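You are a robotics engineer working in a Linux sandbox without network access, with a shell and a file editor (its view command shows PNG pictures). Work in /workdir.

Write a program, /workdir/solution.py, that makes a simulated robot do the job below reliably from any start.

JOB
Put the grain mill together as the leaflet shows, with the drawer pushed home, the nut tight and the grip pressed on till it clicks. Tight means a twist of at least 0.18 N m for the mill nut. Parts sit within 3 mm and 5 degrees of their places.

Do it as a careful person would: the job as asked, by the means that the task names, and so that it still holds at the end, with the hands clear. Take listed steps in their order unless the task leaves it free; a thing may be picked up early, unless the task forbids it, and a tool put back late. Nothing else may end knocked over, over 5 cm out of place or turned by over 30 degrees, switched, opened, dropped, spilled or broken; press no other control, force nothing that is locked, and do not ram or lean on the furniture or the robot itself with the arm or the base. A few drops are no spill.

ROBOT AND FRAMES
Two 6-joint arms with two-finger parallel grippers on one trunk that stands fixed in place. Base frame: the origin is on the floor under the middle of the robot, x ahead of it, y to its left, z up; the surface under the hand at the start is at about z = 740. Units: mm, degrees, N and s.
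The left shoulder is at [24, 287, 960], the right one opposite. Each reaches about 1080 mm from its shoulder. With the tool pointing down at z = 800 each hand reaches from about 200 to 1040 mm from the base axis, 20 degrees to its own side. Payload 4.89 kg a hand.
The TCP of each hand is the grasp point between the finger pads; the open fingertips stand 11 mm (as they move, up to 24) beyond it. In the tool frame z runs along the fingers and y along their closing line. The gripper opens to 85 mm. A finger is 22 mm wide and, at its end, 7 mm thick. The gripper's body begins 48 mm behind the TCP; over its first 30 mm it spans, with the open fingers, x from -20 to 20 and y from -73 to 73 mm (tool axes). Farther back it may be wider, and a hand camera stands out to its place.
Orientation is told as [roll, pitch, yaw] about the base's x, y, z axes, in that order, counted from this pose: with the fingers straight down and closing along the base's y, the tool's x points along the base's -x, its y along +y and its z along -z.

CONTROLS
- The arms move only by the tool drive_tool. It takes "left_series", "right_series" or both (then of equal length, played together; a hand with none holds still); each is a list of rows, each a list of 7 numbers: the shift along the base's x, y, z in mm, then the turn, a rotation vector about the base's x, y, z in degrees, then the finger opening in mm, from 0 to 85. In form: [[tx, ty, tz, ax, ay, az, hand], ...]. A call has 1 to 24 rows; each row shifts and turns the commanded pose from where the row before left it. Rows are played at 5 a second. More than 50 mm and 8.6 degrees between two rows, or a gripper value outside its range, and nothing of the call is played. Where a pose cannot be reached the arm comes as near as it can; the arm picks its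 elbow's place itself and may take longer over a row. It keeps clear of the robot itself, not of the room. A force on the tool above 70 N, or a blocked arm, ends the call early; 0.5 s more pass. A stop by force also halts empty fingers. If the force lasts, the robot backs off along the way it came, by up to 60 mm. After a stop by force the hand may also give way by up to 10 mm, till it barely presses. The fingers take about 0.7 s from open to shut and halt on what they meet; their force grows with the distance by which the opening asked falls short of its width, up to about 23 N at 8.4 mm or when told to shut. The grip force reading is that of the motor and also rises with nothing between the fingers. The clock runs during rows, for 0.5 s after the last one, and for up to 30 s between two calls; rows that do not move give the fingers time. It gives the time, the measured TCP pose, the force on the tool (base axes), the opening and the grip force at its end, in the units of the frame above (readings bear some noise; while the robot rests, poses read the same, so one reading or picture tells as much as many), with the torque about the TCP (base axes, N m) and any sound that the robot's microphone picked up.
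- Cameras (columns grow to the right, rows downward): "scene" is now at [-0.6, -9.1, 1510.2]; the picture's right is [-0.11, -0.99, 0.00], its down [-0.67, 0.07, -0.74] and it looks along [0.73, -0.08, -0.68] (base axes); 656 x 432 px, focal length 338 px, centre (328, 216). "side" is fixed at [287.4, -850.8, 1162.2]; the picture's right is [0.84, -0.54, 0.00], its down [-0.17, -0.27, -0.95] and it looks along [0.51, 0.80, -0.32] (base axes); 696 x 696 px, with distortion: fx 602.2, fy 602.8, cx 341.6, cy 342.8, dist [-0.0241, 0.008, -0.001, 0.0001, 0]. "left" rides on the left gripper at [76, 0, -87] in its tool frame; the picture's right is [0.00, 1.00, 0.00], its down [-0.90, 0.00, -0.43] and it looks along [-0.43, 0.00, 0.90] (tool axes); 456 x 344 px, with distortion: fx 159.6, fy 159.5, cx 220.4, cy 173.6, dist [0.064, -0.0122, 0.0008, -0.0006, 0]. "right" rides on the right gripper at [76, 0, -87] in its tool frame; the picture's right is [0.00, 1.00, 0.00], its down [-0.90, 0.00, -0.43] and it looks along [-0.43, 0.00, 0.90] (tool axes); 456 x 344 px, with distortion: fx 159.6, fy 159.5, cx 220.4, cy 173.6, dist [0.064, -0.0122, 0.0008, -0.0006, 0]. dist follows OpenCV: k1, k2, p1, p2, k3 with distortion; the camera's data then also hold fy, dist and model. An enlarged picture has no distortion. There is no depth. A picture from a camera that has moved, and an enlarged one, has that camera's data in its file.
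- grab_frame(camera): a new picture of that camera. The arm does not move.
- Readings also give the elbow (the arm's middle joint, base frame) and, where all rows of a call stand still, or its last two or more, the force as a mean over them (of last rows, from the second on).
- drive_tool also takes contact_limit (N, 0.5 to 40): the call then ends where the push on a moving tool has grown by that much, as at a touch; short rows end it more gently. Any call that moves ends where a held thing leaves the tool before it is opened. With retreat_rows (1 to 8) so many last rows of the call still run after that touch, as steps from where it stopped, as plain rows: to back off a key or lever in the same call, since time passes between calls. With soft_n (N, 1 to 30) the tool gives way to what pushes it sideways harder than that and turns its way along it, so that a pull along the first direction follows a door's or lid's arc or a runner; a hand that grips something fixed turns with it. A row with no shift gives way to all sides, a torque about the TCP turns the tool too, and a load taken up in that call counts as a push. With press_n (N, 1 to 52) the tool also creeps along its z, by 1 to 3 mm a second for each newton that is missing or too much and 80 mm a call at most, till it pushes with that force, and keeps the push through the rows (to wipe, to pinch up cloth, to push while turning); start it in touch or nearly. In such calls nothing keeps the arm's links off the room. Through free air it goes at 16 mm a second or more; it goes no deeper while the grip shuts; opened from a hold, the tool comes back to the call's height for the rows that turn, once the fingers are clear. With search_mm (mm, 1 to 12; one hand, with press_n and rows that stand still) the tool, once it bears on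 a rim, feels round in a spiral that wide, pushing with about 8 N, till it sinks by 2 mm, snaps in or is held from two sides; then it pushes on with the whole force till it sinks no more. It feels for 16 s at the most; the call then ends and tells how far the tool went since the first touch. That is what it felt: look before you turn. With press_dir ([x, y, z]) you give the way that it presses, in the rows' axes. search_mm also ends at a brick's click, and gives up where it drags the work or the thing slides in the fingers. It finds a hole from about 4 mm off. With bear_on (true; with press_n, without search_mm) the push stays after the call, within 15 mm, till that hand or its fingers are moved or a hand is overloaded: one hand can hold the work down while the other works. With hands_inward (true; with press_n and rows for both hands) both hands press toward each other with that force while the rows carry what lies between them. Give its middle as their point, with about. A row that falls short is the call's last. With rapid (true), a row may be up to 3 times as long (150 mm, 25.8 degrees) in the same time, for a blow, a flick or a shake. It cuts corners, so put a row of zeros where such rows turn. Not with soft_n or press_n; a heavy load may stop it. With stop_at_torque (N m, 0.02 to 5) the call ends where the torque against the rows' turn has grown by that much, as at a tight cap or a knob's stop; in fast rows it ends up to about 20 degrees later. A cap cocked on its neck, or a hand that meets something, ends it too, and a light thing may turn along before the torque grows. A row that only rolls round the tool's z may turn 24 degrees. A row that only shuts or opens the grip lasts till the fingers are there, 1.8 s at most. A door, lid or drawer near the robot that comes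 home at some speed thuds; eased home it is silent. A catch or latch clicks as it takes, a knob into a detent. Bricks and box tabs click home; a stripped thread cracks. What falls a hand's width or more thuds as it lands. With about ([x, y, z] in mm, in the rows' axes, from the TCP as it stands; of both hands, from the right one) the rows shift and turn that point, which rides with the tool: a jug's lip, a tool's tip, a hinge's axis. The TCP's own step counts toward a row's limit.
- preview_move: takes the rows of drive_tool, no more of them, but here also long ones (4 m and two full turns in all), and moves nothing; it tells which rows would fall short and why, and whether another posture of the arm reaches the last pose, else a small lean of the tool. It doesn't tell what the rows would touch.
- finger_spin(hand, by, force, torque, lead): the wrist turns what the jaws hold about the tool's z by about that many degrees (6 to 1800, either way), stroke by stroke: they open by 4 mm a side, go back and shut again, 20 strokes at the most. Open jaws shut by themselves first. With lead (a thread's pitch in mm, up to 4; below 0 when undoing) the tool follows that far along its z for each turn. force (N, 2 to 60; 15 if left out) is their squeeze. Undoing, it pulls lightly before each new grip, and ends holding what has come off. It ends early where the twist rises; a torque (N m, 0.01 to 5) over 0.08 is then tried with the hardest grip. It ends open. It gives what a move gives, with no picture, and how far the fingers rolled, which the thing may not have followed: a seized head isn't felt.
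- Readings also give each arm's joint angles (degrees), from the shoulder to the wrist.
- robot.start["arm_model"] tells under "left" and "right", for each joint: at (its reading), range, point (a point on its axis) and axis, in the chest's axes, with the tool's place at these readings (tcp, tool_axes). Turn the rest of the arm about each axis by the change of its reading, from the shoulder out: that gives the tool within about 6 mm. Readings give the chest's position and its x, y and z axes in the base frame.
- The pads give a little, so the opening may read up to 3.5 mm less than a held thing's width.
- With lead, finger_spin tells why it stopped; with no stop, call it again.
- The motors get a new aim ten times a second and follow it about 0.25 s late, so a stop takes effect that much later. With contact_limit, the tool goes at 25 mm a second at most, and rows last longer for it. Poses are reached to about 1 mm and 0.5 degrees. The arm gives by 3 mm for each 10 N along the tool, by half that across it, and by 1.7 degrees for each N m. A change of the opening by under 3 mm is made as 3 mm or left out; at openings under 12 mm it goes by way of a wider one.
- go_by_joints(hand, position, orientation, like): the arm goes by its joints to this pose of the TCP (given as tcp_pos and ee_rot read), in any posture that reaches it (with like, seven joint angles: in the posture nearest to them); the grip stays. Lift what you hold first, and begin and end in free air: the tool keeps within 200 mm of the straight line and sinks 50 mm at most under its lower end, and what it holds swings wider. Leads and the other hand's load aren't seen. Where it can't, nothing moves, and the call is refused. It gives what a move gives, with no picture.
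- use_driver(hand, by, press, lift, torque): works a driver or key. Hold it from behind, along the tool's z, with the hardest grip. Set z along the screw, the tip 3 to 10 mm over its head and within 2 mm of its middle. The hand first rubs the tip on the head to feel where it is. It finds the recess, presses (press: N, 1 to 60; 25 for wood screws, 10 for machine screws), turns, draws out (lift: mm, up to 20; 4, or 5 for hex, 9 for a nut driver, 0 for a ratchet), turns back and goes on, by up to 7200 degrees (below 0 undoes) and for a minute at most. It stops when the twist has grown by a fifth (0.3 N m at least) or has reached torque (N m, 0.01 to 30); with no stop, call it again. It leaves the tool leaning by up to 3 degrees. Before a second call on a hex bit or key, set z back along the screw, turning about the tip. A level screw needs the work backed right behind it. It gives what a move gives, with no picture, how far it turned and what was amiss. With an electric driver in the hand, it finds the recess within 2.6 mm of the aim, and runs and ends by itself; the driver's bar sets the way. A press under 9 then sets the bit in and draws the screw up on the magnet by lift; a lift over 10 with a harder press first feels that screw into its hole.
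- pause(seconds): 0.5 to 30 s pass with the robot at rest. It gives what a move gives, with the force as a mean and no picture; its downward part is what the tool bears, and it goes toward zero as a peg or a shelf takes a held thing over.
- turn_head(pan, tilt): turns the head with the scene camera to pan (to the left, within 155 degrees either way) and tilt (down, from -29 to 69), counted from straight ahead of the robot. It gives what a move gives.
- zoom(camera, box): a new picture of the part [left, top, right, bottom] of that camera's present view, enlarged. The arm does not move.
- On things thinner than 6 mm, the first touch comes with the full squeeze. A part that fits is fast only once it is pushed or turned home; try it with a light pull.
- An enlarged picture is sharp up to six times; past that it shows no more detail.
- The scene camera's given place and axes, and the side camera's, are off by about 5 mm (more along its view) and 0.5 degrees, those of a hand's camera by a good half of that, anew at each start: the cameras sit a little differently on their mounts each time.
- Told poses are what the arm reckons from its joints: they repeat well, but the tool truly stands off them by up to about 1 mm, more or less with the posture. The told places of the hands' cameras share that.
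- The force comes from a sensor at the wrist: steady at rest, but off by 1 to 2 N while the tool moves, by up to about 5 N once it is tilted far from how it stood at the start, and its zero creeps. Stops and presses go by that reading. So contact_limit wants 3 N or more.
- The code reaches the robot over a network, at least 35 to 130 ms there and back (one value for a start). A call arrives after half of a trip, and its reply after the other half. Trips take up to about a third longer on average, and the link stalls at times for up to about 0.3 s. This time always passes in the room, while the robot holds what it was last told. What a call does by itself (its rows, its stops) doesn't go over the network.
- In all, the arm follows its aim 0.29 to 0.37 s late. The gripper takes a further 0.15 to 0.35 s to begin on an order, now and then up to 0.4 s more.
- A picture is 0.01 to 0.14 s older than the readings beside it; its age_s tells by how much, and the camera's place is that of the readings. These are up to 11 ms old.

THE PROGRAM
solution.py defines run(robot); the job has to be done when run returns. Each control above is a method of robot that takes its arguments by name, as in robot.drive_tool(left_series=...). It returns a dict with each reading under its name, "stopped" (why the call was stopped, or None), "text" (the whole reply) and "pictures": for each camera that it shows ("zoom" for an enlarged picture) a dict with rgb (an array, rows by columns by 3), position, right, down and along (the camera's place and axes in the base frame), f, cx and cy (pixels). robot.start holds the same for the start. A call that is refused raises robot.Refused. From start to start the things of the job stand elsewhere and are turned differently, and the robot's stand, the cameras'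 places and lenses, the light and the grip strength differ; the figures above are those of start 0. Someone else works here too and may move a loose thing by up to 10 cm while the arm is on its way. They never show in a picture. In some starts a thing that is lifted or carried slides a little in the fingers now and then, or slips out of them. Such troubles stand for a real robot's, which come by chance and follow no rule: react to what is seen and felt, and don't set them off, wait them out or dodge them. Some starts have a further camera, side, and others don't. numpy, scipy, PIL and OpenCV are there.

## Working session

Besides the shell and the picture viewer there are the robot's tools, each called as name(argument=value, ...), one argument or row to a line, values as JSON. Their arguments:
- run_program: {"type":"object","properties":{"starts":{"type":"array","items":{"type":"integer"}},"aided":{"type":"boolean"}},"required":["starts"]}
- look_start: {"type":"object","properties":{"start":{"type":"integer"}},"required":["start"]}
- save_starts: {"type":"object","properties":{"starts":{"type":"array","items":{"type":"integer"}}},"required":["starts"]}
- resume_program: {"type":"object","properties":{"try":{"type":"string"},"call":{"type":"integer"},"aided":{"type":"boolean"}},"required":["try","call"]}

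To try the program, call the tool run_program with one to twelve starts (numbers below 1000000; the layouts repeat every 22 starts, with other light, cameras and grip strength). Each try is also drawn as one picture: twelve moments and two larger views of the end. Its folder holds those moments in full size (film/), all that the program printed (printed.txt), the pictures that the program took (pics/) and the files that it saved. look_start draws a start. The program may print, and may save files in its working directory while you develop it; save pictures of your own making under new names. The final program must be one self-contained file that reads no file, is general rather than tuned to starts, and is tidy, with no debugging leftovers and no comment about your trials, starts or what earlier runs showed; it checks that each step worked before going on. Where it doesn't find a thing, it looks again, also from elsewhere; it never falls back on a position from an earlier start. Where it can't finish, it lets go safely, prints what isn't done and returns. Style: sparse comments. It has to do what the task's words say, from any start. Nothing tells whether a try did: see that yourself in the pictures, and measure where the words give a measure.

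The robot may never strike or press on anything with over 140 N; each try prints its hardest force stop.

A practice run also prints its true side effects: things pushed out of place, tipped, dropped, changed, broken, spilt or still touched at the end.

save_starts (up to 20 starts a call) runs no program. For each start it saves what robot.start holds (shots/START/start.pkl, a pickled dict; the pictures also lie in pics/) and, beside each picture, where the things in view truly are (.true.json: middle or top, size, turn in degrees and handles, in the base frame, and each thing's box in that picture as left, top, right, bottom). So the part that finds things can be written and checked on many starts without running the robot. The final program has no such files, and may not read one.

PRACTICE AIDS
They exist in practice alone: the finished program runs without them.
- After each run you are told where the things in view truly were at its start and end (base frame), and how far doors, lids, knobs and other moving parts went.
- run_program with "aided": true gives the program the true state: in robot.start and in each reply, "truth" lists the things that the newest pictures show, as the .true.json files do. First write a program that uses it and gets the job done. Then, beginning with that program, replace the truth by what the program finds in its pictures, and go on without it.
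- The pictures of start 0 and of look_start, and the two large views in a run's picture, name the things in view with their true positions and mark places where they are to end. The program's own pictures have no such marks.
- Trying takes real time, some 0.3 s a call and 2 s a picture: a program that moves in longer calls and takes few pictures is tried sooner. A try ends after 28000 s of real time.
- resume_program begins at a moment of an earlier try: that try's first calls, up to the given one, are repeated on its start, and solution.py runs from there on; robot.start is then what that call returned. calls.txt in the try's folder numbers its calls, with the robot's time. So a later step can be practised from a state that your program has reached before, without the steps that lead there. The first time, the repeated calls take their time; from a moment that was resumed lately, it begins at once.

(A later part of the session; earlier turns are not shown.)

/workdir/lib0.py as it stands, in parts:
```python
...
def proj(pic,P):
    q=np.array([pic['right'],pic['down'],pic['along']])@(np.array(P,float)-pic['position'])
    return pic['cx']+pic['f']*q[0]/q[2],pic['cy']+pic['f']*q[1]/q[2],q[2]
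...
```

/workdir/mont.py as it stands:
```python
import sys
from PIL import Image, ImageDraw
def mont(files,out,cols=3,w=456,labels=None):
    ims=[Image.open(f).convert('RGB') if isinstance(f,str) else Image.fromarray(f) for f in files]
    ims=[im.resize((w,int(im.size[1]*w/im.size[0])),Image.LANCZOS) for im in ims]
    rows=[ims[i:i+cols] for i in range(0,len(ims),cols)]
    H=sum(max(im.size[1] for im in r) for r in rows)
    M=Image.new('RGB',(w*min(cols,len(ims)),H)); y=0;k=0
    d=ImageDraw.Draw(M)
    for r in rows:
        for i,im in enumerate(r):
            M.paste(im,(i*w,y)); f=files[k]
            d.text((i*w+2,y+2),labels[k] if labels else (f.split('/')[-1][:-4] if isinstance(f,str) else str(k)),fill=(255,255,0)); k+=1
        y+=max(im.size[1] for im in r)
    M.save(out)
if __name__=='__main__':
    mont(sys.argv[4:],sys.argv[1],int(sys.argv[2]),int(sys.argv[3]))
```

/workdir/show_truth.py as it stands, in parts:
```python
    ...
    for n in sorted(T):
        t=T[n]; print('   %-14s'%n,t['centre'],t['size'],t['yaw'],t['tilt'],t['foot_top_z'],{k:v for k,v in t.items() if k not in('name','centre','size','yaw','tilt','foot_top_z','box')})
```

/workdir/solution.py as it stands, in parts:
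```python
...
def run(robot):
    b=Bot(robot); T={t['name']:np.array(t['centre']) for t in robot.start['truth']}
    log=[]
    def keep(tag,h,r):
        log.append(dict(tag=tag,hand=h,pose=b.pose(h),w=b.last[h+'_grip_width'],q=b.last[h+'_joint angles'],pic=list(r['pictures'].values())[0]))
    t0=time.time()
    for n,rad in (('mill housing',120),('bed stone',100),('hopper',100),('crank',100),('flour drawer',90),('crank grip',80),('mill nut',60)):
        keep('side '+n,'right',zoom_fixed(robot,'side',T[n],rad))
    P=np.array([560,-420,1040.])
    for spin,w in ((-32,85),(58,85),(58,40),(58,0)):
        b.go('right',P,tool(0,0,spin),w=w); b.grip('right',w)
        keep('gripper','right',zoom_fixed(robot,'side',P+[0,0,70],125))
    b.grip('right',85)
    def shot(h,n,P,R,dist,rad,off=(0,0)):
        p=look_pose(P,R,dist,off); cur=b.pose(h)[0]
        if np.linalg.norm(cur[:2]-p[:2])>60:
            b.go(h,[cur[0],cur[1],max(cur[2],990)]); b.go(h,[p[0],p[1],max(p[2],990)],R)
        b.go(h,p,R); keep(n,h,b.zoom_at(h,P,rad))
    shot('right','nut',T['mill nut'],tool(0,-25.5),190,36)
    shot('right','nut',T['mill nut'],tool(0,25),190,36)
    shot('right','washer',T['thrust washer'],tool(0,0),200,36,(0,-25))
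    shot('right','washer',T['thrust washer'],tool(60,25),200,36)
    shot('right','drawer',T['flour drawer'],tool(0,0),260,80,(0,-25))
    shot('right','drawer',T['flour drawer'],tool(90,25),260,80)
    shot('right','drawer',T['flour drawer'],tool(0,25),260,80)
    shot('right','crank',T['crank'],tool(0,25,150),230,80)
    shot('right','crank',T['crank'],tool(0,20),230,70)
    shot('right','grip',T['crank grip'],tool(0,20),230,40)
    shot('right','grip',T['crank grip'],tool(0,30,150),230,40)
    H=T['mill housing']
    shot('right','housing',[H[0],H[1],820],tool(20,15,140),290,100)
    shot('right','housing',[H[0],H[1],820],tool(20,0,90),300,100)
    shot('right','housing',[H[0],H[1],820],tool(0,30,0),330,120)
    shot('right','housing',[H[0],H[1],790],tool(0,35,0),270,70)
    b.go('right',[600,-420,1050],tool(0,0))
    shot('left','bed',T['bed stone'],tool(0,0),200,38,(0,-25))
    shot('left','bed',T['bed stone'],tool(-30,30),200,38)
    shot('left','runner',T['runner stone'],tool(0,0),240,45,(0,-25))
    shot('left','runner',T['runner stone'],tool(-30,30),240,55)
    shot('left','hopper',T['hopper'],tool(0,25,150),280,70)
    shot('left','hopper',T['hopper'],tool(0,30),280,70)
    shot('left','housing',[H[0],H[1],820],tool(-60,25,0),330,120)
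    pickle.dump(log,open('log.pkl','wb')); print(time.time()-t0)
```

View /workdir/pics/m.png

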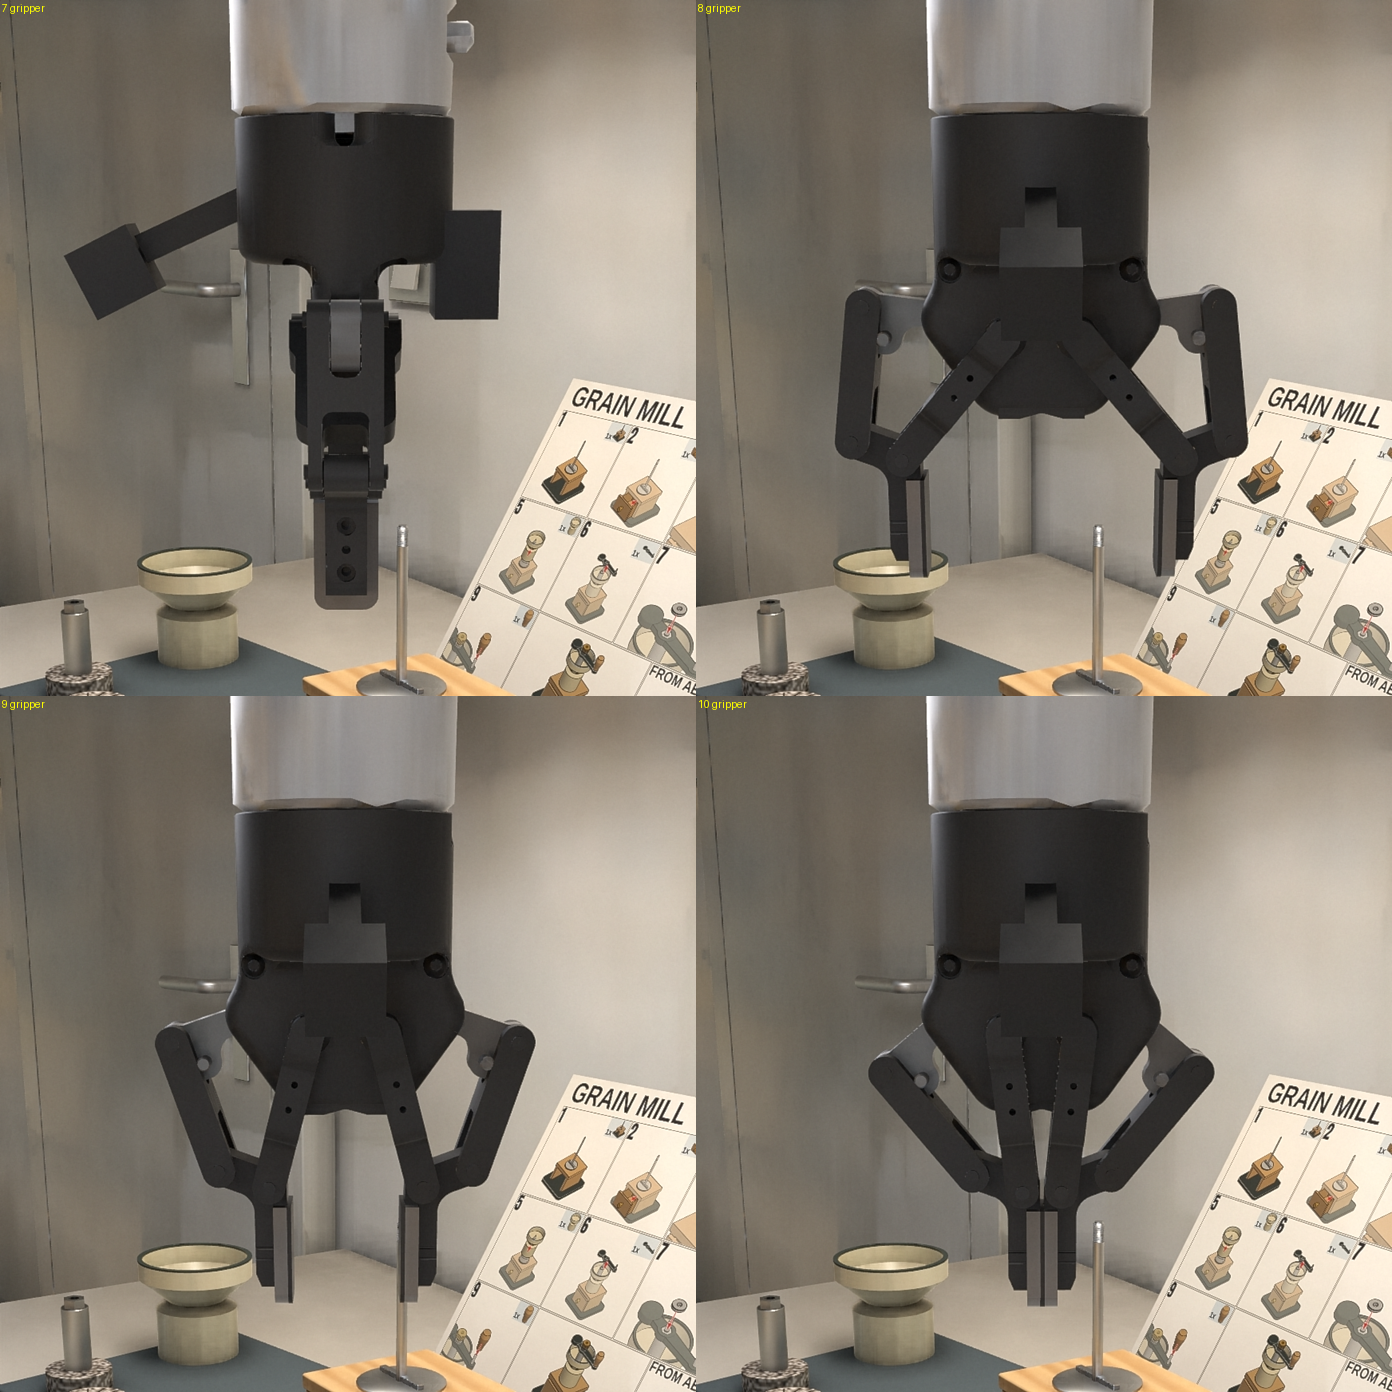

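View /workdir/pics/m1.png

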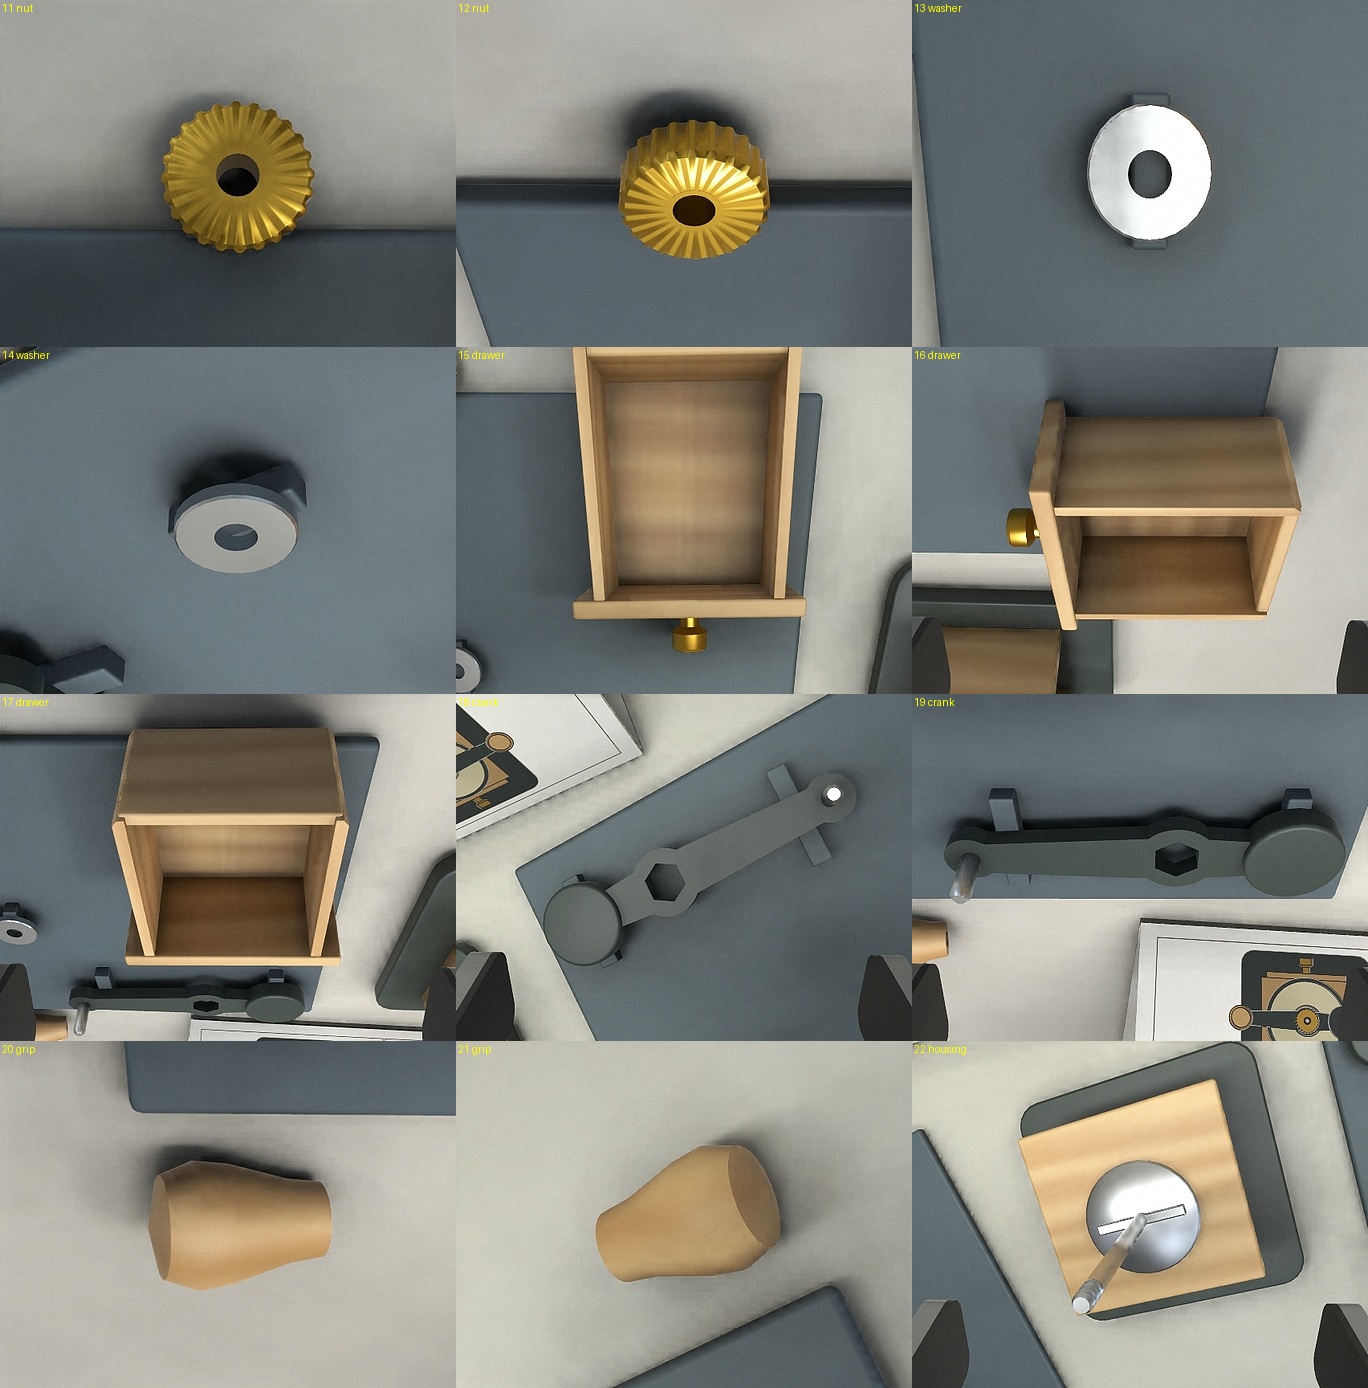

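View /workdir/pics/m2.png

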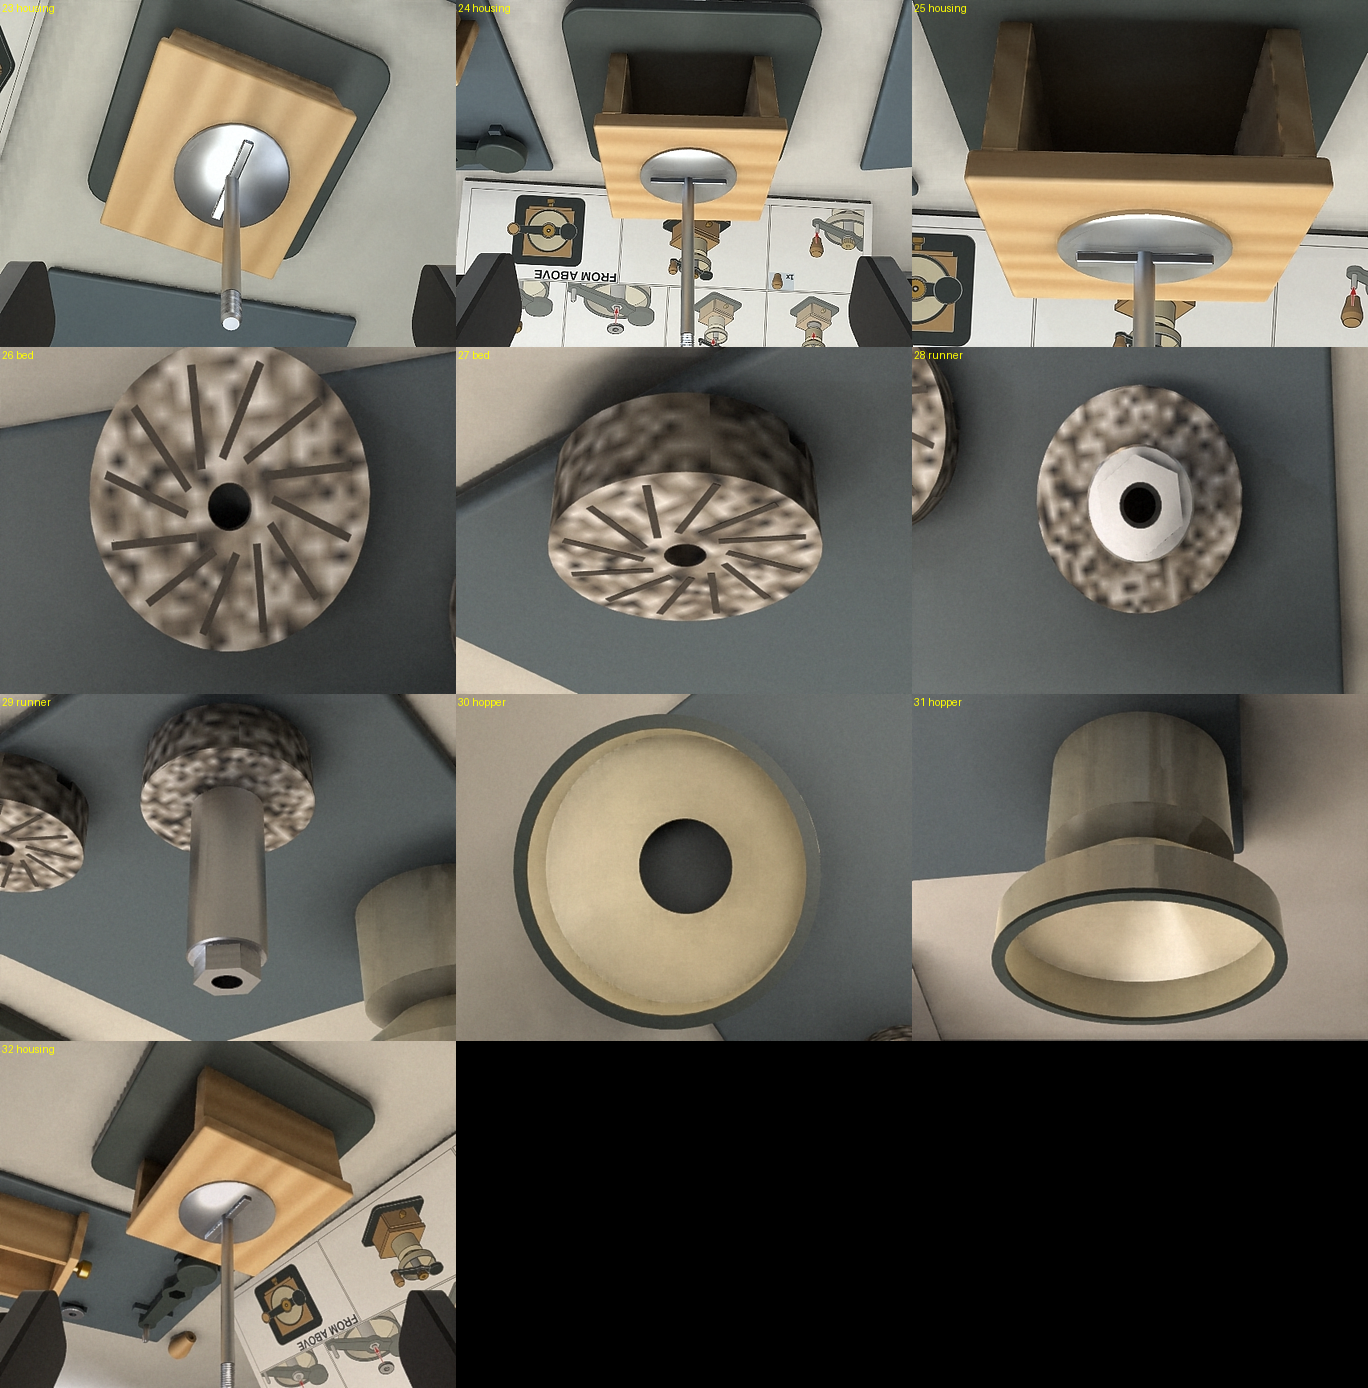

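```bash
mkdir -p /workdir/src /workdir/dev; cd /workdir
cat > src/a_geo.py <<'EOF'
"""Assembles the grain mill: finds each part by fitting its shape to the hand cameras' pictures, plans a
clear grasp and path, fits the part by sight and touch, and checks it before going on."""
import itertools

import cv2
import numpy as np
from scipy.spatial.transform import Rotation

UP = np.array([0.0, 0.0, 1.0])


# ---------------------------------------------------------------- poses

def turn(axis, degrees):
    axis = np.eye(3)['xyz'.index(axis)] if isinstance(axis, str) else unit(axis)
    T = np.eye(4)
    T[:3, :3] = Rotation.from_rotvec(axis * degrees, degrees=True).as_matrix()
    return T


def shift(x=0.0, y=0.0, z=0.0):
    T = np.eye(4)
    T[:3, 3] = x, y, z
    return T


def inverse(T):
    I = np.eye(4)
    I[:3, :3] = T[:3, :3].T
    I[:3, 3] = -T[:3, :3].T @ T[:3, 3]
    return I


def apply(T, points):
    return np.asarray(points, float) @ T[:3, :3].T + T[:3, 3]


def unit(v):
    v = np.asarray(v, float)
    return v / np.maximum(np.linalg.norm(v, axis=-1, keepdims=True), 1e-12)


def wrap(angle, period=360.0):
    return (angle + period / 2) % period - period / 2


def heading(v):
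    return float(np.degrees(np.arctan2(v[1], v[0])))


def angle_between(a, b):
    return float(np.degrees(np.arccos(np.clip(unit(a) @ unit(b), -1, 1))))


def twist_between(A, B):
    return Rotation.from_matrix(B[:3, :3] @ A[:3, :3].T).as_rotvec(degrees=True)


def distance(A, B):
    return float(np.linalg.norm(A[:3, 3] - B[:3, 3]))


def nudged(T, step, about=None):
    """T shifted by step[:3] and turned by step[3:] (degrees) round a point, by default its own origin."""
    about = T[:3, 3] if about is None else about
    D = np.eye(4)
    D[:3, :3] = Rotation.from_rotvec(step[3:], degrees=True).as_matrix()
    D[:3, 3] = about + step[:3] - D[:3, :3] @ about
    return D @ T


# ---------------------------------------------------------------- shapes

class Shape:
    """Coloured triangles, and edges that each know the normals of their two faces."""

    def __init__(self):
        self.tris, self.paint, self.edges = [], [], []
        self.frame = np.eye(4)

    def at(self, frame):
        self.frame = frame
        return self

    def face(self, corners, paint):
        corners = apply(self.frame, corners)
        for i in range(1, len(corners) - 1):
            self.tris.append(corners[[0, i, i + 1]])
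            self.paint.append(paint)
        return self

    def edge(self, a, b, n1, n2, sharp=True):
        R = self.frame[:3, :3]
        self.edges.append([*apply(self.frame, a), *apply(self.frame, b), *R @ n1, *R @ n2, sharp])

    def wall(self, outline, z0, z1, paint, rims=(True, True)):
        outline = np.asarray(outline, float)
        sides = np.roll(outline, -1, 0) - outline
        normals = unit(np.c_[sides[:, 1], -sides[:, 0], np.zeros(len(sides))])
        for i, (a, b) in enumerate(zip(outline, outline + sides)):
            self.face([(*a, z0), (*b, z0), (*b, z1), (*a, z1)], paint)
            self.edge((*a, z0), (*a, z1), normals[i - 1], normals[i], normals[i - 1] @ normals[i] < 0.8)
            for z, n, wanted in ((z0, -UP, rims[0]), (z1, UP, rims[1])):
                if wanted:
                    self.edge((*a, z), (*b, z), normals[i], n)
        return self

    def prism(self, outline, z0, z1, paint, rims=(True, True)):
        self.face([(*p, z1) for p in outline], paint)
        self.face([(*p, z0) for p in outline[::-1]], paint)
        return self.wall(outline, z0, z1, paint, rims)

    def box(self, x0, x1, y0, y1, z0, z1, paint, rims=(True, True)):
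        return self.prism(rectangle(x0, x1, y0, y1), z0, z1, paint, rims)

    def lathe(self, profile, paint, n=36):
        """Turns (radius, height) points, listed with the solid on their left, about z."""
        profile = np.asarray(profile, float)
        paints = [paint] * len(profile) if isinstance(paint, str) else paint
        slopes = unit(np.diff(profile, axis=0))

        def point(j, k):
            a = 2 * np.pi * k / n
            return profile[j, 0] * np.cos(a), profile[j, 0] * np.sin(a), profile[j, 1]

        def normal(j, k):
            a = 2 * np.pi * (k + 0.5) / n
            return np.array([slopes[j, 1] * np.cos(a), slopes[j, 1] * np.sin(a), -slopes[j, 0]])

        for j, k in itertools.product(range(len(slopes)), range(n)):
            self.face([point(j, k), point(j, k + 1), point(j + 1, k + 1), point(j + 1, k)], paints[j])
            self.edge(point(j, k), point(j + 1, k), normal(j, k - 1), normal(j, k), False)
            if j and profile[j, 0] > 0:
                sharp = slopes[j - 1] @ slopes[j] < 0.75 or paints[j - 1] != paints[j]
                self.edge(point(j, k), point(j, k + 1), normal(j - 1, k), normal(j, k), sharp)
        return self

    def done(self, spacing=2.0):
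        tris, edges = np.array(self.tris), np.array(self.edges, float)
        cross = np.cross(tris[:, 1] - tris[:, 0], tris[:, 2] - tris[:, 0])
        area = np.linalg.norm(cross, axis=1) / 2
        real = area > 1e-6
        self.tris, self.normals, area = tris[real], unit(cross[real]), area[real]
        self.paint = np.array(self.paint)[real]

        length = np.linalg.norm(edges[:, 3:6] - edges[:, :3], axis=1)
        counts = np.maximum(1, np.round(length / spacing)).astype(int)
        self.owner = np.repeat(np.arange(len(edges)), counts)
        self.along = np.concatenate([(np.arange(c) + 0.5) / c for c in counts])[:, None]
        e = edges[self.owner]
        self.dots = e[:, :3] + self.along * (e[:, 3:6] - e[:, :3])
        self.tangents, self.sides = unit(e[:, 3:6] - e[:, :3]), e[:, 6:12].reshape(-1, 2, 3)
        self.sharp, self.span = e[:, 12] > 0, (length / counts)[self.owner]

        rng = np.random.default_rng(0)
        count = int(np.clip(area.sum() / 20, 600, 3000))
        self.skin_face = rng.permutation(np.searchsorted(np.cumsum(area), (np.arange(count) + 0.5) / count * area.sum()))
        self.skin = np.einsum('nk,nkj->nj', rng.dirichlet(np.ones(3), count), self.tris[self.skin_face])
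        corners = self.tris.reshape(-1, 3)
        self.low, self.high = corners.min(0), corners.max(0)
        self.middle = (self.low + self.high) / 2
        self.radius = float(np.linalg.norm(corners - self.middle, axis=1).max())
        cloud = np.vstack([corners, self.dots, self.skin])
        self.cloud = cloud[np.unique(np.floor(cloud / 5).astype(int), axis=0, return_index=True)[1]]
        return self


def rectangle(x0, x1, y0, y1):
    return [(x0, y0), (x1, y0), (x1, y1), (x0, y1)]


def arc(x, y, radius, start, end, n):
    return [(x + radius * np.cos(a), y + radius * np.sin(a)) for a in np.radians(np.linspace(start, end, n))]


def rounded_square(half, radius):
    c = half - radius
    return [p for k, (x, y) in enumerate(((c, c), (-c, c), (-c, -c), (c, -c)))
            for p in arc(x, y, radius, 90 * k, 90 * k + 90, 6)]


def hexagon(across, start=0.0):
    return arc(0, 0, across / np.sqrt(3), start, start + 300, 6)
EOF
cat > src/c_see.py <<'EOF'
# ---------------------------------------------------------------- pictures

class View:
    """An enlarged picture with its camera; `mounts` holds each camera's correction."""

    def __init__(self, picture, camera, mounts, blockers=()):
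        self.rgb = np.asarray(picture['rgb'])
        self.height, self.width = self.rgb.shape[:2]
        self.f, self.centre = float(picture['f']), np.array([picture['cx'], picture['cy']], float) + PIXEL_SHIFT
        self.told = shift(*picture['position'])
        axes = np.array([picture['right'], picture['down'], picture['along']], float).T
        self.told[:3, :3] = Rotation.from_matrix(axes).as_matrix()
        self.camera, self.mounts, self.blockers = camera, mounts, list(blockers)
        self.tone = np.sqrt(cv2.GaussianBlur(self.rgb.astype(np.float32), (0, 0), 0.7) + 6) * 20

    @property
    def pose(self):
        return self.told @ self.mounts[self.camera]

    def local(self, points):
        return apply(inverse(self.pose), points)

    def pixels(self, q):
        return self.centre + self.f * q[..., :2] / np.maximum(q[..., 2:], 1e-3)

    def within(self, uv, margin=3):
        return (uv > margin).all(-1) & (uv[..., 0] < self.width - 1 - margin) & (uv[..., 1] < self.height - 1 - margin)

    def hidden(self, q, things, slack=1.0):
        """Which points (camera frame) lie behind one of the (shape, pose) things."""
        covered = np.zeros(len(q), bool)
        rays = unit(q)
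        ends = (q - slack * rays).astype(np.float32)
        for shape, pose in things:
            T = inverse(self.pose) @ pose
            middle = apply(T, shape.middle)
            near = np.flatnonzero(~covered & (np.linalg.norm(np.cross(rays, middle), axis=1) < shape.radius))
            if not len(near):
                continue
            tris, normals = apply(T, shape.tris), shape.normals @ T[:3, :3].T
            offset = np.einsum('ij,ij->i', normals, tris[:, 0])
            tris, normals, offset = tris[offset < 0], normals[offset < 0], offset[offset < 0]
            hit = ends[near] @ normals.T.astype(np.float32) < offset
            for a, b in ((1, 0), (2, 1), (0, 2)):
                hit &= ends[near] @ np.cross(tris[:, a], tris[:, b]).T.astype(np.float32) >= 0
            covered[near] = hit.any(1)
        return covered

    def outline(self, shape, pose, others=(), most=500):
        """Indices of the shape's edge points that this view should show."""
        T = inverse(self.pose) @ pose
        q = apply(T, shape.dots)
        facing = np.einsum('nkj,nj->nk', shape.sides @ T[:3, :3].T, q) < 0
        shown = np.where(shape.sharp, facing.any(1), facing[:, 0] != facing[:, 1])
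        index = np.flatnonzero(shown & (q[:, 2] > 20) & self.within(self.pixels(q)))
        if len(index) > 2 * most:
            index = index[np.linspace(0, len(index) - 1, 2 * most).astype(int)]
        index = index[~self.hidden(q[index], [(shape, pose), *others, *self.blockers])]
        return index[np.linspace(0, len(index) - 1, min(most, len(index))).astype(int)]

    def project(self, shape, pose, index):
        """Camera points, pixels, picture normals and picture lengths of the indexed edge points."""
        T = inverse(self.pose) @ pose
        q, t = apply(T, shape.dots[index]), shape.tangents[index] @ T[:3, :3].T
        run = t[:, :2] - q[:, :2] * t[:, 2:] / q[:, 2:]
        normal = unit(np.c_[-run[:, 1], run[:, 0]])
        return q, self.pixels(q), normal, np.minimum(np.linalg.norm(run, axis=1), 1) * shape.span[index]

    def steps_across(self, uv, normal, reach):
        """Offsets along each normal, and the strength of the picture's edge where it peaks there."""
        count = int(np.ceil(reach)) + 2
        offsets = np.arange(-count, count + 1.0)
        sideways = np.c_[normal[:, 1], -normal[:, 0]]
        line = uv[:, None] + offsets[None, :, None] * normal[:, None]
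        profile = sum(cv2.remap(self.tone, (line + s * sideways[:, None]).astype(np.float32), None, cv2.INTER_LINEAR,
                                borderMode=cv2.BORDER_REPLICATE) for s in (-2, -0.7, 0.7, 2)) / 4
        change = (profile[:, 2:] - profile[:, :-2]) / 2
        grey = change.mean(2)
        slope = np.sqrt(grey ** 2 + 3 * ((change - grey[..., None]) ** 2).mean(2))
        before, here, after = slope[:, :-2], slope[:, 1:-1], slope[:, 2:]
        peak = (here >= before) & (here > after)
        exact = offsets[2:-2] + np.where(peak, 0.5 * (before - after) / np.minimum(before - 2 * here + after, -1e-6), 0)
        return exact, np.where(peak, here ** 2 / (here ** 2 + FAINT_EDGE ** 2), 0)

    def match(self, shape, pose, index, reach):
        """For each edge point: miss (mm), weight, and the direction in which moving it closes the miss."""
        q, uv, normal, length = self.project(shape, pose, index)
        scale = q[:, 2] / self.f
        sigma = np.maximum(reach / scale, 1.0)[:, None]
        offsets, strength = self.steps_across(uv, normal, min(2.5 * sigma.max(), 45))
        merit = strength * np.exp(-0.5 * (offsets / sigma) ** 2)
        best = (np.arange(len(q)), merit.argmax(1))
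        pull = np.c_[normal, -np.einsum('ij,ij->i', normal, q[:, :2]) / q[:, 2]]
        return offsets[best] * scale, merit[best], length, pull, q


def fit(shape, pose, views, spread, reaches=(3, 2, 1.2, 0.7, 0.4), others=(), axes=np.eye(3)):
    """Moves the shape onto the views' edges. `spread` is how far it may be off along and about `axes`.
    Returns the pose, the share of its edges that the views show, and the pose's uncertainty."""
    prior, moved = np.diag(1 / np.square(np.asarray(spread, float))), np.zeros(6)
    basis = np.kron(np.eye(2), axes)
    share, H = 0.0, prior
    for k, reach in enumerate(np.repeat(reaches, 2)):
        if k % 4 == 0:
            shown = [view.outline(shape, pose, others) for view in views]
        middle = apply(pose, shape.middle)
        H, g, found, total = prior.copy(), -prior @ moved, 0.0, 1e-9
        for view, index in zip(views, shown):
            if len(index) < 5:
                continue
            miss, merit, length, pull, q = view.match(shape, pose, index, reach)
            pull = pull @ view.pose[:3, :3].T
            J = np.c_[pull, np.radians(np.cross(apply(view.pose, q) - middle, pull))] @ basis
            weight = merit * length / EDGE_NOISE
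            H += J.T @ (J * weight[:, None])
            g += J.T @ (weight * miss)
            found, total = found + merit @ length, total + length.sum()
        step = np.linalg.solve(H, g)
        moved += step
        pose, share = nudged(pose, basis @ step, middle), found / total
    return pose, share, np.sqrt(np.diag(np.linalg.inv(H)))
EOF
cat > dev/dims.py <<'EOF'
# parametrised models for measuring
import numpy as np
def make(G):
    globals().update({k:v for k,v in G.items() if not k.startswith('__')})
def housing(d):
    s=Shape().prism(rounded_square(d['base'],d['br']),0,d['bz'],'iron')
    w,i,f,b=d['w'],d['i'],d['f'],d['b']
    s.wall([(-w,-f),(-i,-f),(-i,d['bi']),(i,d['bi']),(i,-f),(w,-f),(w,b),(-w,b)],d['bz'],d['wz'],'wood',(True,False))
    s.box(-d['tx'],d['tx'],-d['tf'],d['tb'],d['wz'],d['tz'],'wood')
    s.lathe([(d['dr'],d['tz']),(d['dr'],d['dz']),(0,d['dz'])],'steel',48)
    s.box(-d['kx'],d['kx'],-d['ky'],d['ky'],d['dz'],d['kz'],'steel')
    s.lathe([(d['sr'],d['dz']),(d['sr'],d['sz']-d['sc']),(d['sr']-d['sc'],d['sz']),(0,d['sz'])],'steel',20)
    return s
def drawer(d):
    w,i,h=d['w'],d['i'],d['h']
    s=Shape().wall([(w,0),(w,d['l']),(-w,d['l']),(-w,0),(-i,0),(-i,d['li']),(i,d['li']),(i,0)],0,h,'wood')
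    for q in ((-w,-i,0,d['l']),(i,w,0,d['l']),(-i,i,d['li'],d['l'])): s.face([(*p,h) for p in rectangle(*q)],'wood')
    s.face([(*p,d['fz']) for p in rectangle(-i,i,0,d['li'])],'wood')
    s.box(-d['pw'],d['pw'],-d['pt'],0,d['p0'],d['ph'],'wood')
    s.at(shift(0,0,d['kz'])@turn('x',90)).lathe([(d['nr'],d['pt']),(d['nr'],d['k0']),(d['kr'],d['k0']),(d['kr'],d['k1']),(0,d['k1'])],'brass',20)
    return s
def bed(d):
    return Shape().lathe([(d['hr'],0),(d['r'],0),(d['r'],d['h']),(d['hr'],d['h']),(d['hr'],0)],'granite',48)
def runner(d):
    s=Shape().lathe([(0,0),(d['r'],0),(d['r'],d['h']),(d['tr'],d['h']),(d['tr'],d['tz']),(0,d['tz'])],'granite',48)
    s.prism(hexagon(d['af'],d['a0']),d['tz'],d['hz'],'steel')
    s.lathe([(d['hr']+1,d['hz']+.05),(d['hr'],d['hz']+.05),(d['hr'],d['hz']-5)],'steel',20)
    return s
def hopper(d):
    return Shape().lathe([(d['br']-3,0),(d['br'],0),(d['br'],d['bz']),(d['nr'],d['nz']),(d['or'],d['oz']),(d['or'],d['h']-2),(d['rr'],d['h']-2),(d['rr'],d['h']),(d['ir'],d['h']),(d['ir'],d['iz']),(d['hr'],d['hz']),(d['hr'],d['hz']-5)],'cream',48)
def washer(d):
    return Shape().lathe([(d['hr'],0),(d['r'],0),(d['r'],d['h']),(d['hr'],d['h']),(d['hr'],0)],'steel',36)
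def nut(d):
    return Shape().lathe([(d['hr'],0),(d['br'],0),(d['br'],d['bz']),(d['r'],d['bz']),(d['r'],d['h']),(d['hr'],d['h']),(d['hr'],0)],'brass',36)
def grip(d):
    return Shape().lathe([(0,0),(d['r0'],0),(d['r1'],d['z1']),(d['r2'],d['z2']),(d['r3'],d['z3']),(d['r4'],d['z4']),(0,d['h'])],'wood',36)
def crank(d):
    a=lambda y,r: np.degrees(np.arcsin(y/r))
    hub,w1,w2,pr,px,wx,wr,w0=d['hub'],d['w1'],d['w2'],d['pr'],d['px'],d['wx'],d['wr'],d['w0']
    o=arc(px,0,pr,-180+a(w2,pr),180-a(w2,pr),16)+arc(0,0,hub,a(w1,hub),180-a(w0,hub),9)+[(wx+np.sqrt(wr**2-w0**2),w0),(wx+np.sqrt(wr**2-w0**2),-w0)]+arc(0,0,hub,180+a(w0,hub),360-a(w1,hub),9)
    s=Shape().wall(o,0,d['t'],'iron').wall(hexagon(d['af'],d['a0'])[::-1],0,d['t'],'iron')
    s.face([(x,y,d['t']) for x,y in ((12,-w1),(px,-w2),(px,w2),(12,w1))],'iron')
    s.face([(x,y,d['t']) for x,y in rectangle(wx,-12,-w0,w0)],'iron')
    s.at(shift(wx)).lathe([(0,0),(wr,0),(wr,d['wz']),(0,d['wz'])],'iron')
    s.at(shift(px)).lathe([(d['nr'],d['t']),(d['nr'],d['nz']-1),(d['nr']-1,d['nz']),(0,d['nz'])],'steel',16)
    return s
D={'mill housing':(housing,dict(base=85,br=16,bz=14,w=55,i=45,f=55,b=55,bi=45,wz=68,tx=58,tf=58,tb=58,tz=80,dr=32,dz=82,kx=26,ky=2.5,kz=86,sr=4,sz=203,sc=1)),
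'flour drawer':(drawer,dict(w=44,i=39,h=50,l=96,li=91,fz=4,pw=52,pt=8,p0=0,ph=53,kz=27,nr=4,k0=16,kr=9,k1=26)),
'bed stone':(bed,dict(hr=4.6,r=29,h=20)),
'runner stone':(runner,dict(r=29,h=20,tr=12,tz=75,af=17,a0=0,hz=83,hr=4.6)),
'hopper':(hopper,{'br':37,'bz':46,'nr':24,'nz':55,'or':52,'oz':78,'h':94,'rr':53,'ir':48.5,'iz':78,'hr':19,'hz':56}),
'thrust washer':(washer,dict(hr=4.6,r=13,h=4)),
'mill nut':(nut,dict(hr=4.2,br=8,bz=4,r=14.5,h=16)),
'crank grip':(grip,dict(r0=8.5,r1=10,z1=10,r2=14,z2=24,r3=15,z3=32,r4=12,z4=39,h=41)),
'crank':(crank,dict(hub=18,w1=12,w2=8,pr=12,px=90,wx=-42,wr=21,w0=10,t=8,af=18,a0=0,wz=14,nr=4,nz=30))}
EOF
cat > dev/measure.py <<'EOF'
import sys,pickle,json,glob,copy; sys.path[:0]=['/workdir','/workdir/dev']
G=globals(); PIXEL_SHIFT=-0.5; FAINT_EDGE=3.0; EDGE_NOISE=1.0
exec(open('/workdir/src/a_geo.py').read()); exec(open('/workdir/src/c_see.py').read())
import dims; dims.make(G)
from mont import mont
L=pickle.load(open('/workdir/runs/004_start0/log.pkl','rb'))
truth={t['name']:t for f in glob.glob('/workdir/shots/0/pics/*.true.json') for t in json.load(open(f))['things']}
mounts={c:np.eye(4) for c in('left','right','side')}
views=[View(l['pic'],'side' if l['tag'].startswith(('side','gripper')) else l['hand'],mounts) for l in L]
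use={'mill housing':[0,22,23,24,25,32],'flour drawer':[4,15,16,17],'bed stone':[1,26,27],'runner stone':[1,28,29],'hopper':[2,30,31],'thrust washer':[13,14,15,17],'mill nut':[6,11,12],'crank grip':[5,20,21],'crank':[3,17,18,19]}
def init():
    st={}
    for n,(fn,d) in dims.D.items():
        s=fn(d).done(); t=truth[n]
        R=turn('z',t['yaw'])
        if n=='crank grip': R=turn('z',-101)@turn('y',78)
        if n=='mill nut': R=turn('y',-10)
        st[n]=[shift(*t['centre'])@R@shift(*-s.middle),dict(d)]
    return st
def overlay(v,items,z=1):
    im=cv2.resize(v.rgb,None,fx=z,fy=z,interpolation=cv2.INTER_CUBIC)
    for s,T in items:
        idx=v.outline(s,T,most=900); uv=v.project(s,T,idx)[1]
        for u in uv: cv2.circle(im,tuple(int(x) for x in np.round(((u+.5)*z-.5)*8)),4,(255,0,0),-1,cv2.LINE_AA,3)
    return im
def dots(fn,d,ref):
    e=np.array(fn(d).edges,float)[ref.owner]; return e[:,:3]+ref.along*(e[:,3:6]-e[:,:3])
def solve(st,reaches,free=True,names=None,fixed=()):
    names=names or list(st); cams=list(mounts)
    for reach in reaches:
        off={}; n=6*len(cams)
        for k in names: off[k]=n; n+=6+len(st[k][1])
        H=np.zeros((n,n)); g=np.zeros(n); rep={}
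        for i,c in enumerate(cams):
            w=1/np.array([3,3,3,.3,.3,.3])**2; cur=np.r_[mounts[c][:3,3],twist_between(np.eye(4),mounts[c])]
            H[6*i:6*i+6,6*i:6*i+6]+=np.diag(w); g[6*i:6*i+6]-=w*cur
        for k in names:
            fn=dims.D[k][0]; T,d=st[k]; s=fn(d).done(); o=off[k]; m=len(d)
            dd=[(dots(fn,{**d,p:d[p]+.01},s)-s.dots)/.01 for p in d]
            mid=apply(T,s.middle); t=truth[k]
            flat=t['tilt']==0
            w=1/np.array([.6,.6,.4,.02 if flat else 5,.02 if flat else 5,1 if flat else 5])**2
            e=np.zeros(6); e[:3]=np.array(t['centre'])-mid
            if flat:
                e[2]=t['foot_top_z'][0]-T[2,3]; e[5]=wrap(t['yaw']-heading(T[:3,0])); e[3:5]=np.degrees(np.cross(T[:3,2],UP))[:2]
            H[o:o+6,o:o+6]+=np.diag(w*30); g[o:o+6]+=w*30*e
            for j,p in enumerate(d):
                w=1/(1.5 if free and (k,p) not in fixed else .001)**2; H[o+6+j,o+6+j]+=w
            f=tot=0
            for vi in use[k]:
                v=views[vi]; idx=v.outline(s,T)
                if len(idx)<5: continue
                miss,merit,length,pull,q=v.match(s,T,idx,reach); pw=pull@v.pose[:3,:3].T
                J=np.zeros((len(idx),n)); ci=6*cams.index(v.camera)
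                J[:,ci:ci+6]=-np.c_[pull,np.radians(np.cross(q,pull))]
                J[:,o:o+6]=np.c_[pw,np.radians(np.cross(apply(v.pose,q)-mid,pw))]
                for j in range(m): J[:,o+6+j]=np.einsum('ij,ij->i',dd[j][idx]@T[:3,:3].T,pw)
                w=merit*length; H+=J.T@(J*w[:,None]); g+=J.T@(w*miss); f+=w.sum(); tot+=length.sum()
            rep[k]=(round(f/tot,2),mid)
        x=np.linalg.solve(H,g)
        for i,c in enumerate(cams): mounts[c]=mounts[c]@nudged(np.eye(4),x[6*i:6*i+6])
        for k in names:
            o=off[k]; st[k][0]=nudged(st[k][0],x[o:o+6],rep[k][1])
            for j,p in enumerate(st[k][1]): st[k][1][p]+=x[o+6+j]
    for c in cams: print(c,np.round(mounts[c][:3,3],2),np.round(twist_between(np.eye(4),mounts[c]),2))
    for k in names: print(k,rep[k][0],np.round(rep[k][1]-truth[k]['centre'],1),round(heading(st[k][0][:3,0]),1),{p:round(float(v),1) for p,v in st[k][1].items()})
def show(st,pairs,out,cols=3,w=456):
    mont([overlay(views[i],[(dims.D[k][0](st[k][1]).done(),st[k][0])]) for k,i in pairs],out,cols,w)
if __name__=='__main__':
    st=init(); solve(st,[4,4,3,3,2,2],False); solve(st,[2,2,2,1.5,1.5,1,1,.7,.7,.5,.5,.4])
    pickle.dump((st,mounts),open('/workdir/dev/meas.pkl','wb'))
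    show(st,[('mill housing',0),('flour drawer',4),('hopper',2),('mill housing',24),('mill housing',23),('flour drawer',16),('crank',18),('crank',19),('crank grip',20),('runner stone',29),('hopper',31),('mill nut',12)],'/workdir/pics/m.png')
EOF
time python3 dev/measure.py
```

```text
left [2.33 1.06 1.13] [-0.11 -0.62 -0.08]
right [ 0.13 -0.92 -3.04] [-0.   -0.52 -0.22]
side [-1.02  2.23  1.49] [ 0.2   0.02 -0.02]
mill housing 0.77 [ 0.1 -0.1  1.8] -91.7 {'base': 85.0, 'br': 16.0, 'bz': 14.0, 'w': 55.0, 'i': 45.0, 'f': 55.0, 'b': 55.0, 'bi': 45.0, 'wz': 68.0, 'tx': 58.0, 'tf': 58.0, 'tb': 58.0, 'tz': 80.0, 'dr': 32.0, 'dz': 82.0, 'kx': 26.0, 'ky': 2.5, 'kz': 86.0, 'sr': 4.0, 'sz': 203.0, 'sc': 1.0}
flour drawer 0.83 [-2.   0.3  0.3] 90.6 {'w': 44.0, 'i': 39.0, 'h': 50.0, 'l': 96.0, 'li': 91.0, 'fz': 4.0, 'pw': 52.0, 'pt': 8.0, 'p0': 0.0, 'ph': 53.0, 'kz': 27.0, 'nr': 4.0, 'k0': 16.0, 'kr': 9.0, 'k1': 26.0}
bed stone 0.94 [0.6 0.  0.1] 96.0 {'hr': 4.6, 'r': 29.0, 'h': 20.0}
runner stone 0.88 [ 0.1 -0.6 -0.2] -82.0 {'r': 29.0, 'h': 20.0, 'tr': 12.0, 'tz': 75.0, 'af': 17.0, 'a0': 0.0, 'hz': 83.0, 'hr': 4.6}
hopper 0.84 [-0.1 -1.2 -0.2] 40.0 {'br': 37.0, 'bz': 46.0, 'nr': 24.0, 'nz': 55.0, 'or': 52.0, 'oz': 78.0, 'h': 94.0, 'rr': 53.0, 'ir': 48.5, 'iz': 78.0, 'hr': 19.0, 'hz': 56.0}
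thrust washer 0.9 [-0.9 -0.1  0.1] -90.0 {'hr': 4.6, 'r': 13.0, 'h': 4.0}
mill nut 0.94 [-0.4  0.   0. ] 0.2 {'hr': 4.2, 'br': 8.0, 'bz': 4.0, 'r': 14.5, 'h': 16.0}
crank grip 0.93 [-0.2  0.4 -0. ] -102.6 {'r0': 8.5, 'r1': 10.0, 'z1': 10.0, 'r2': 14.0, 'z2': 24.0, 'r3': 15.0, 'z3': 32.0, 'r4': 12.0, 'z4': 39.0, 'h': 41.0}
crank 0.79 [-0.7 -1.3 -0.4] -89.8 {'hub': 18.0, 'w1': 12.0, 'w2': 8.0, 'pr': 12.0, 'px': 90.0, 'wx': -42.0, 'wr': 21.0, 'w0': 10.0, 't': 8.0, 'af': 18.0, 'a0': -0.0, 'wz': 14.0, 'nr': 4.0, 'nz': 30.0}
left [0.05 0.62 0.67] [-0.14 -0.08  0.12]
right [-0.11 -1.44 -0.51] [-0.16 -0.47 -0.33]
side [ 0.01 -1.49  2.31] [-0.02 -0.04  0.12]
mill housing 0.73 [-0.7  0.2  0.8] -91.6 {'base': 84.4, 'br': 17.3, 'bz': 14.3, 'w': 54.5, 'i': 43.3, 'f': 52.7, 'b': 60.0, 'bi': 45.0, 'wz': 70.0, 'tx': 58.7, 'tf': 51.3, 'tb': 62.5, 'tz': 80.4, 'dr': 33.4, 'dz': 83.2, 'kx': 25.9, 'ky': 1.8, 'kz': 87.0, 'sr': 3.9, 'sz': 203.7, 'sc': 1.3}
flour drawer 0.77 [-0.7 -0.1  0.1] 90.9 {'w': 42.2, 'i': 37.4, 'h': 51.7, 'l': 93.5, 'li': 88.4, 'fz': 4.0, 'pw': 51.6, 'pt': 7.5, 'p0': 0.5, 'ph': 52.3, 'kz': 27.8, 'nr': 4.8, 'k0': 15.2, 'kr': 8.5, 'k1': 27.0}
bed stone 0.86 [ 0.3 -0.2  0. ] 96.0 {'hr': 4.4, 'r': 29.0, 'h': 20.0}
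runner stone 0.68 [-0.1 -0.5 -0.3] -82.0 {'r': 29.0, 'h': 19.5, 'tr': 11.8, 'tz': 75.3, 'af': 19.3, 'a0': -5.4, 'hz': 83.3, 'hr': 4.4}
hopper 0.76 [ 0.3 -1.2  0.3] 40.0 {'br': 38.0, 'bz': 46.2, 'nr': 26.0, 'nz': 53.2, 'or': 52.8, 'oz': 76.0, 'h': 94.4, 'rr': 53.3, 'ir': 48.8, 'iz': 76.3, 'hr': 18.9, 'hz': 52.5}
thrust washer 0.71 [-0.3  0.2 -0.1] -90.0 {'hr': 4.2, 'r': 12.7, 'h': 3.8}
mill nut 0.69 [-0.3  0.1 -0. ] 0.4 {'hr': 4.3, 'br': 7.5, 'bz': 5.6, 'r': 14.4, 'h': 16.8}
crank grip 0.78 [-0.3 -0.1 -0.1] -105.3 {'r0': 8.6, 'r1': 10.3, 'z1': 9.6, 'r2': 14.0, 'z2': 22.7, 'r3': 15.1, 'z3': 30.7, 'r4': 12.1, 'z4': 38.4, 'h': 42.1}
crank 0.68 [-0.6 -0.  -0.1] -90.0 {'hub': 16.8, 'w1': 11.6, 'w2': 8.4, 'pr': 11.1, 'px': 87.0, 'wx': -45.8, 'wr': 20.8, 'w0': 10.4, 't': 7.8, 'af': 16.0, 'a0': 5.5, 'wz': 10.2, 'nr': 3.4, 'nz': 29.9}
real	0m20.495s
user	0m34.171s
sys	0m0.212s
```

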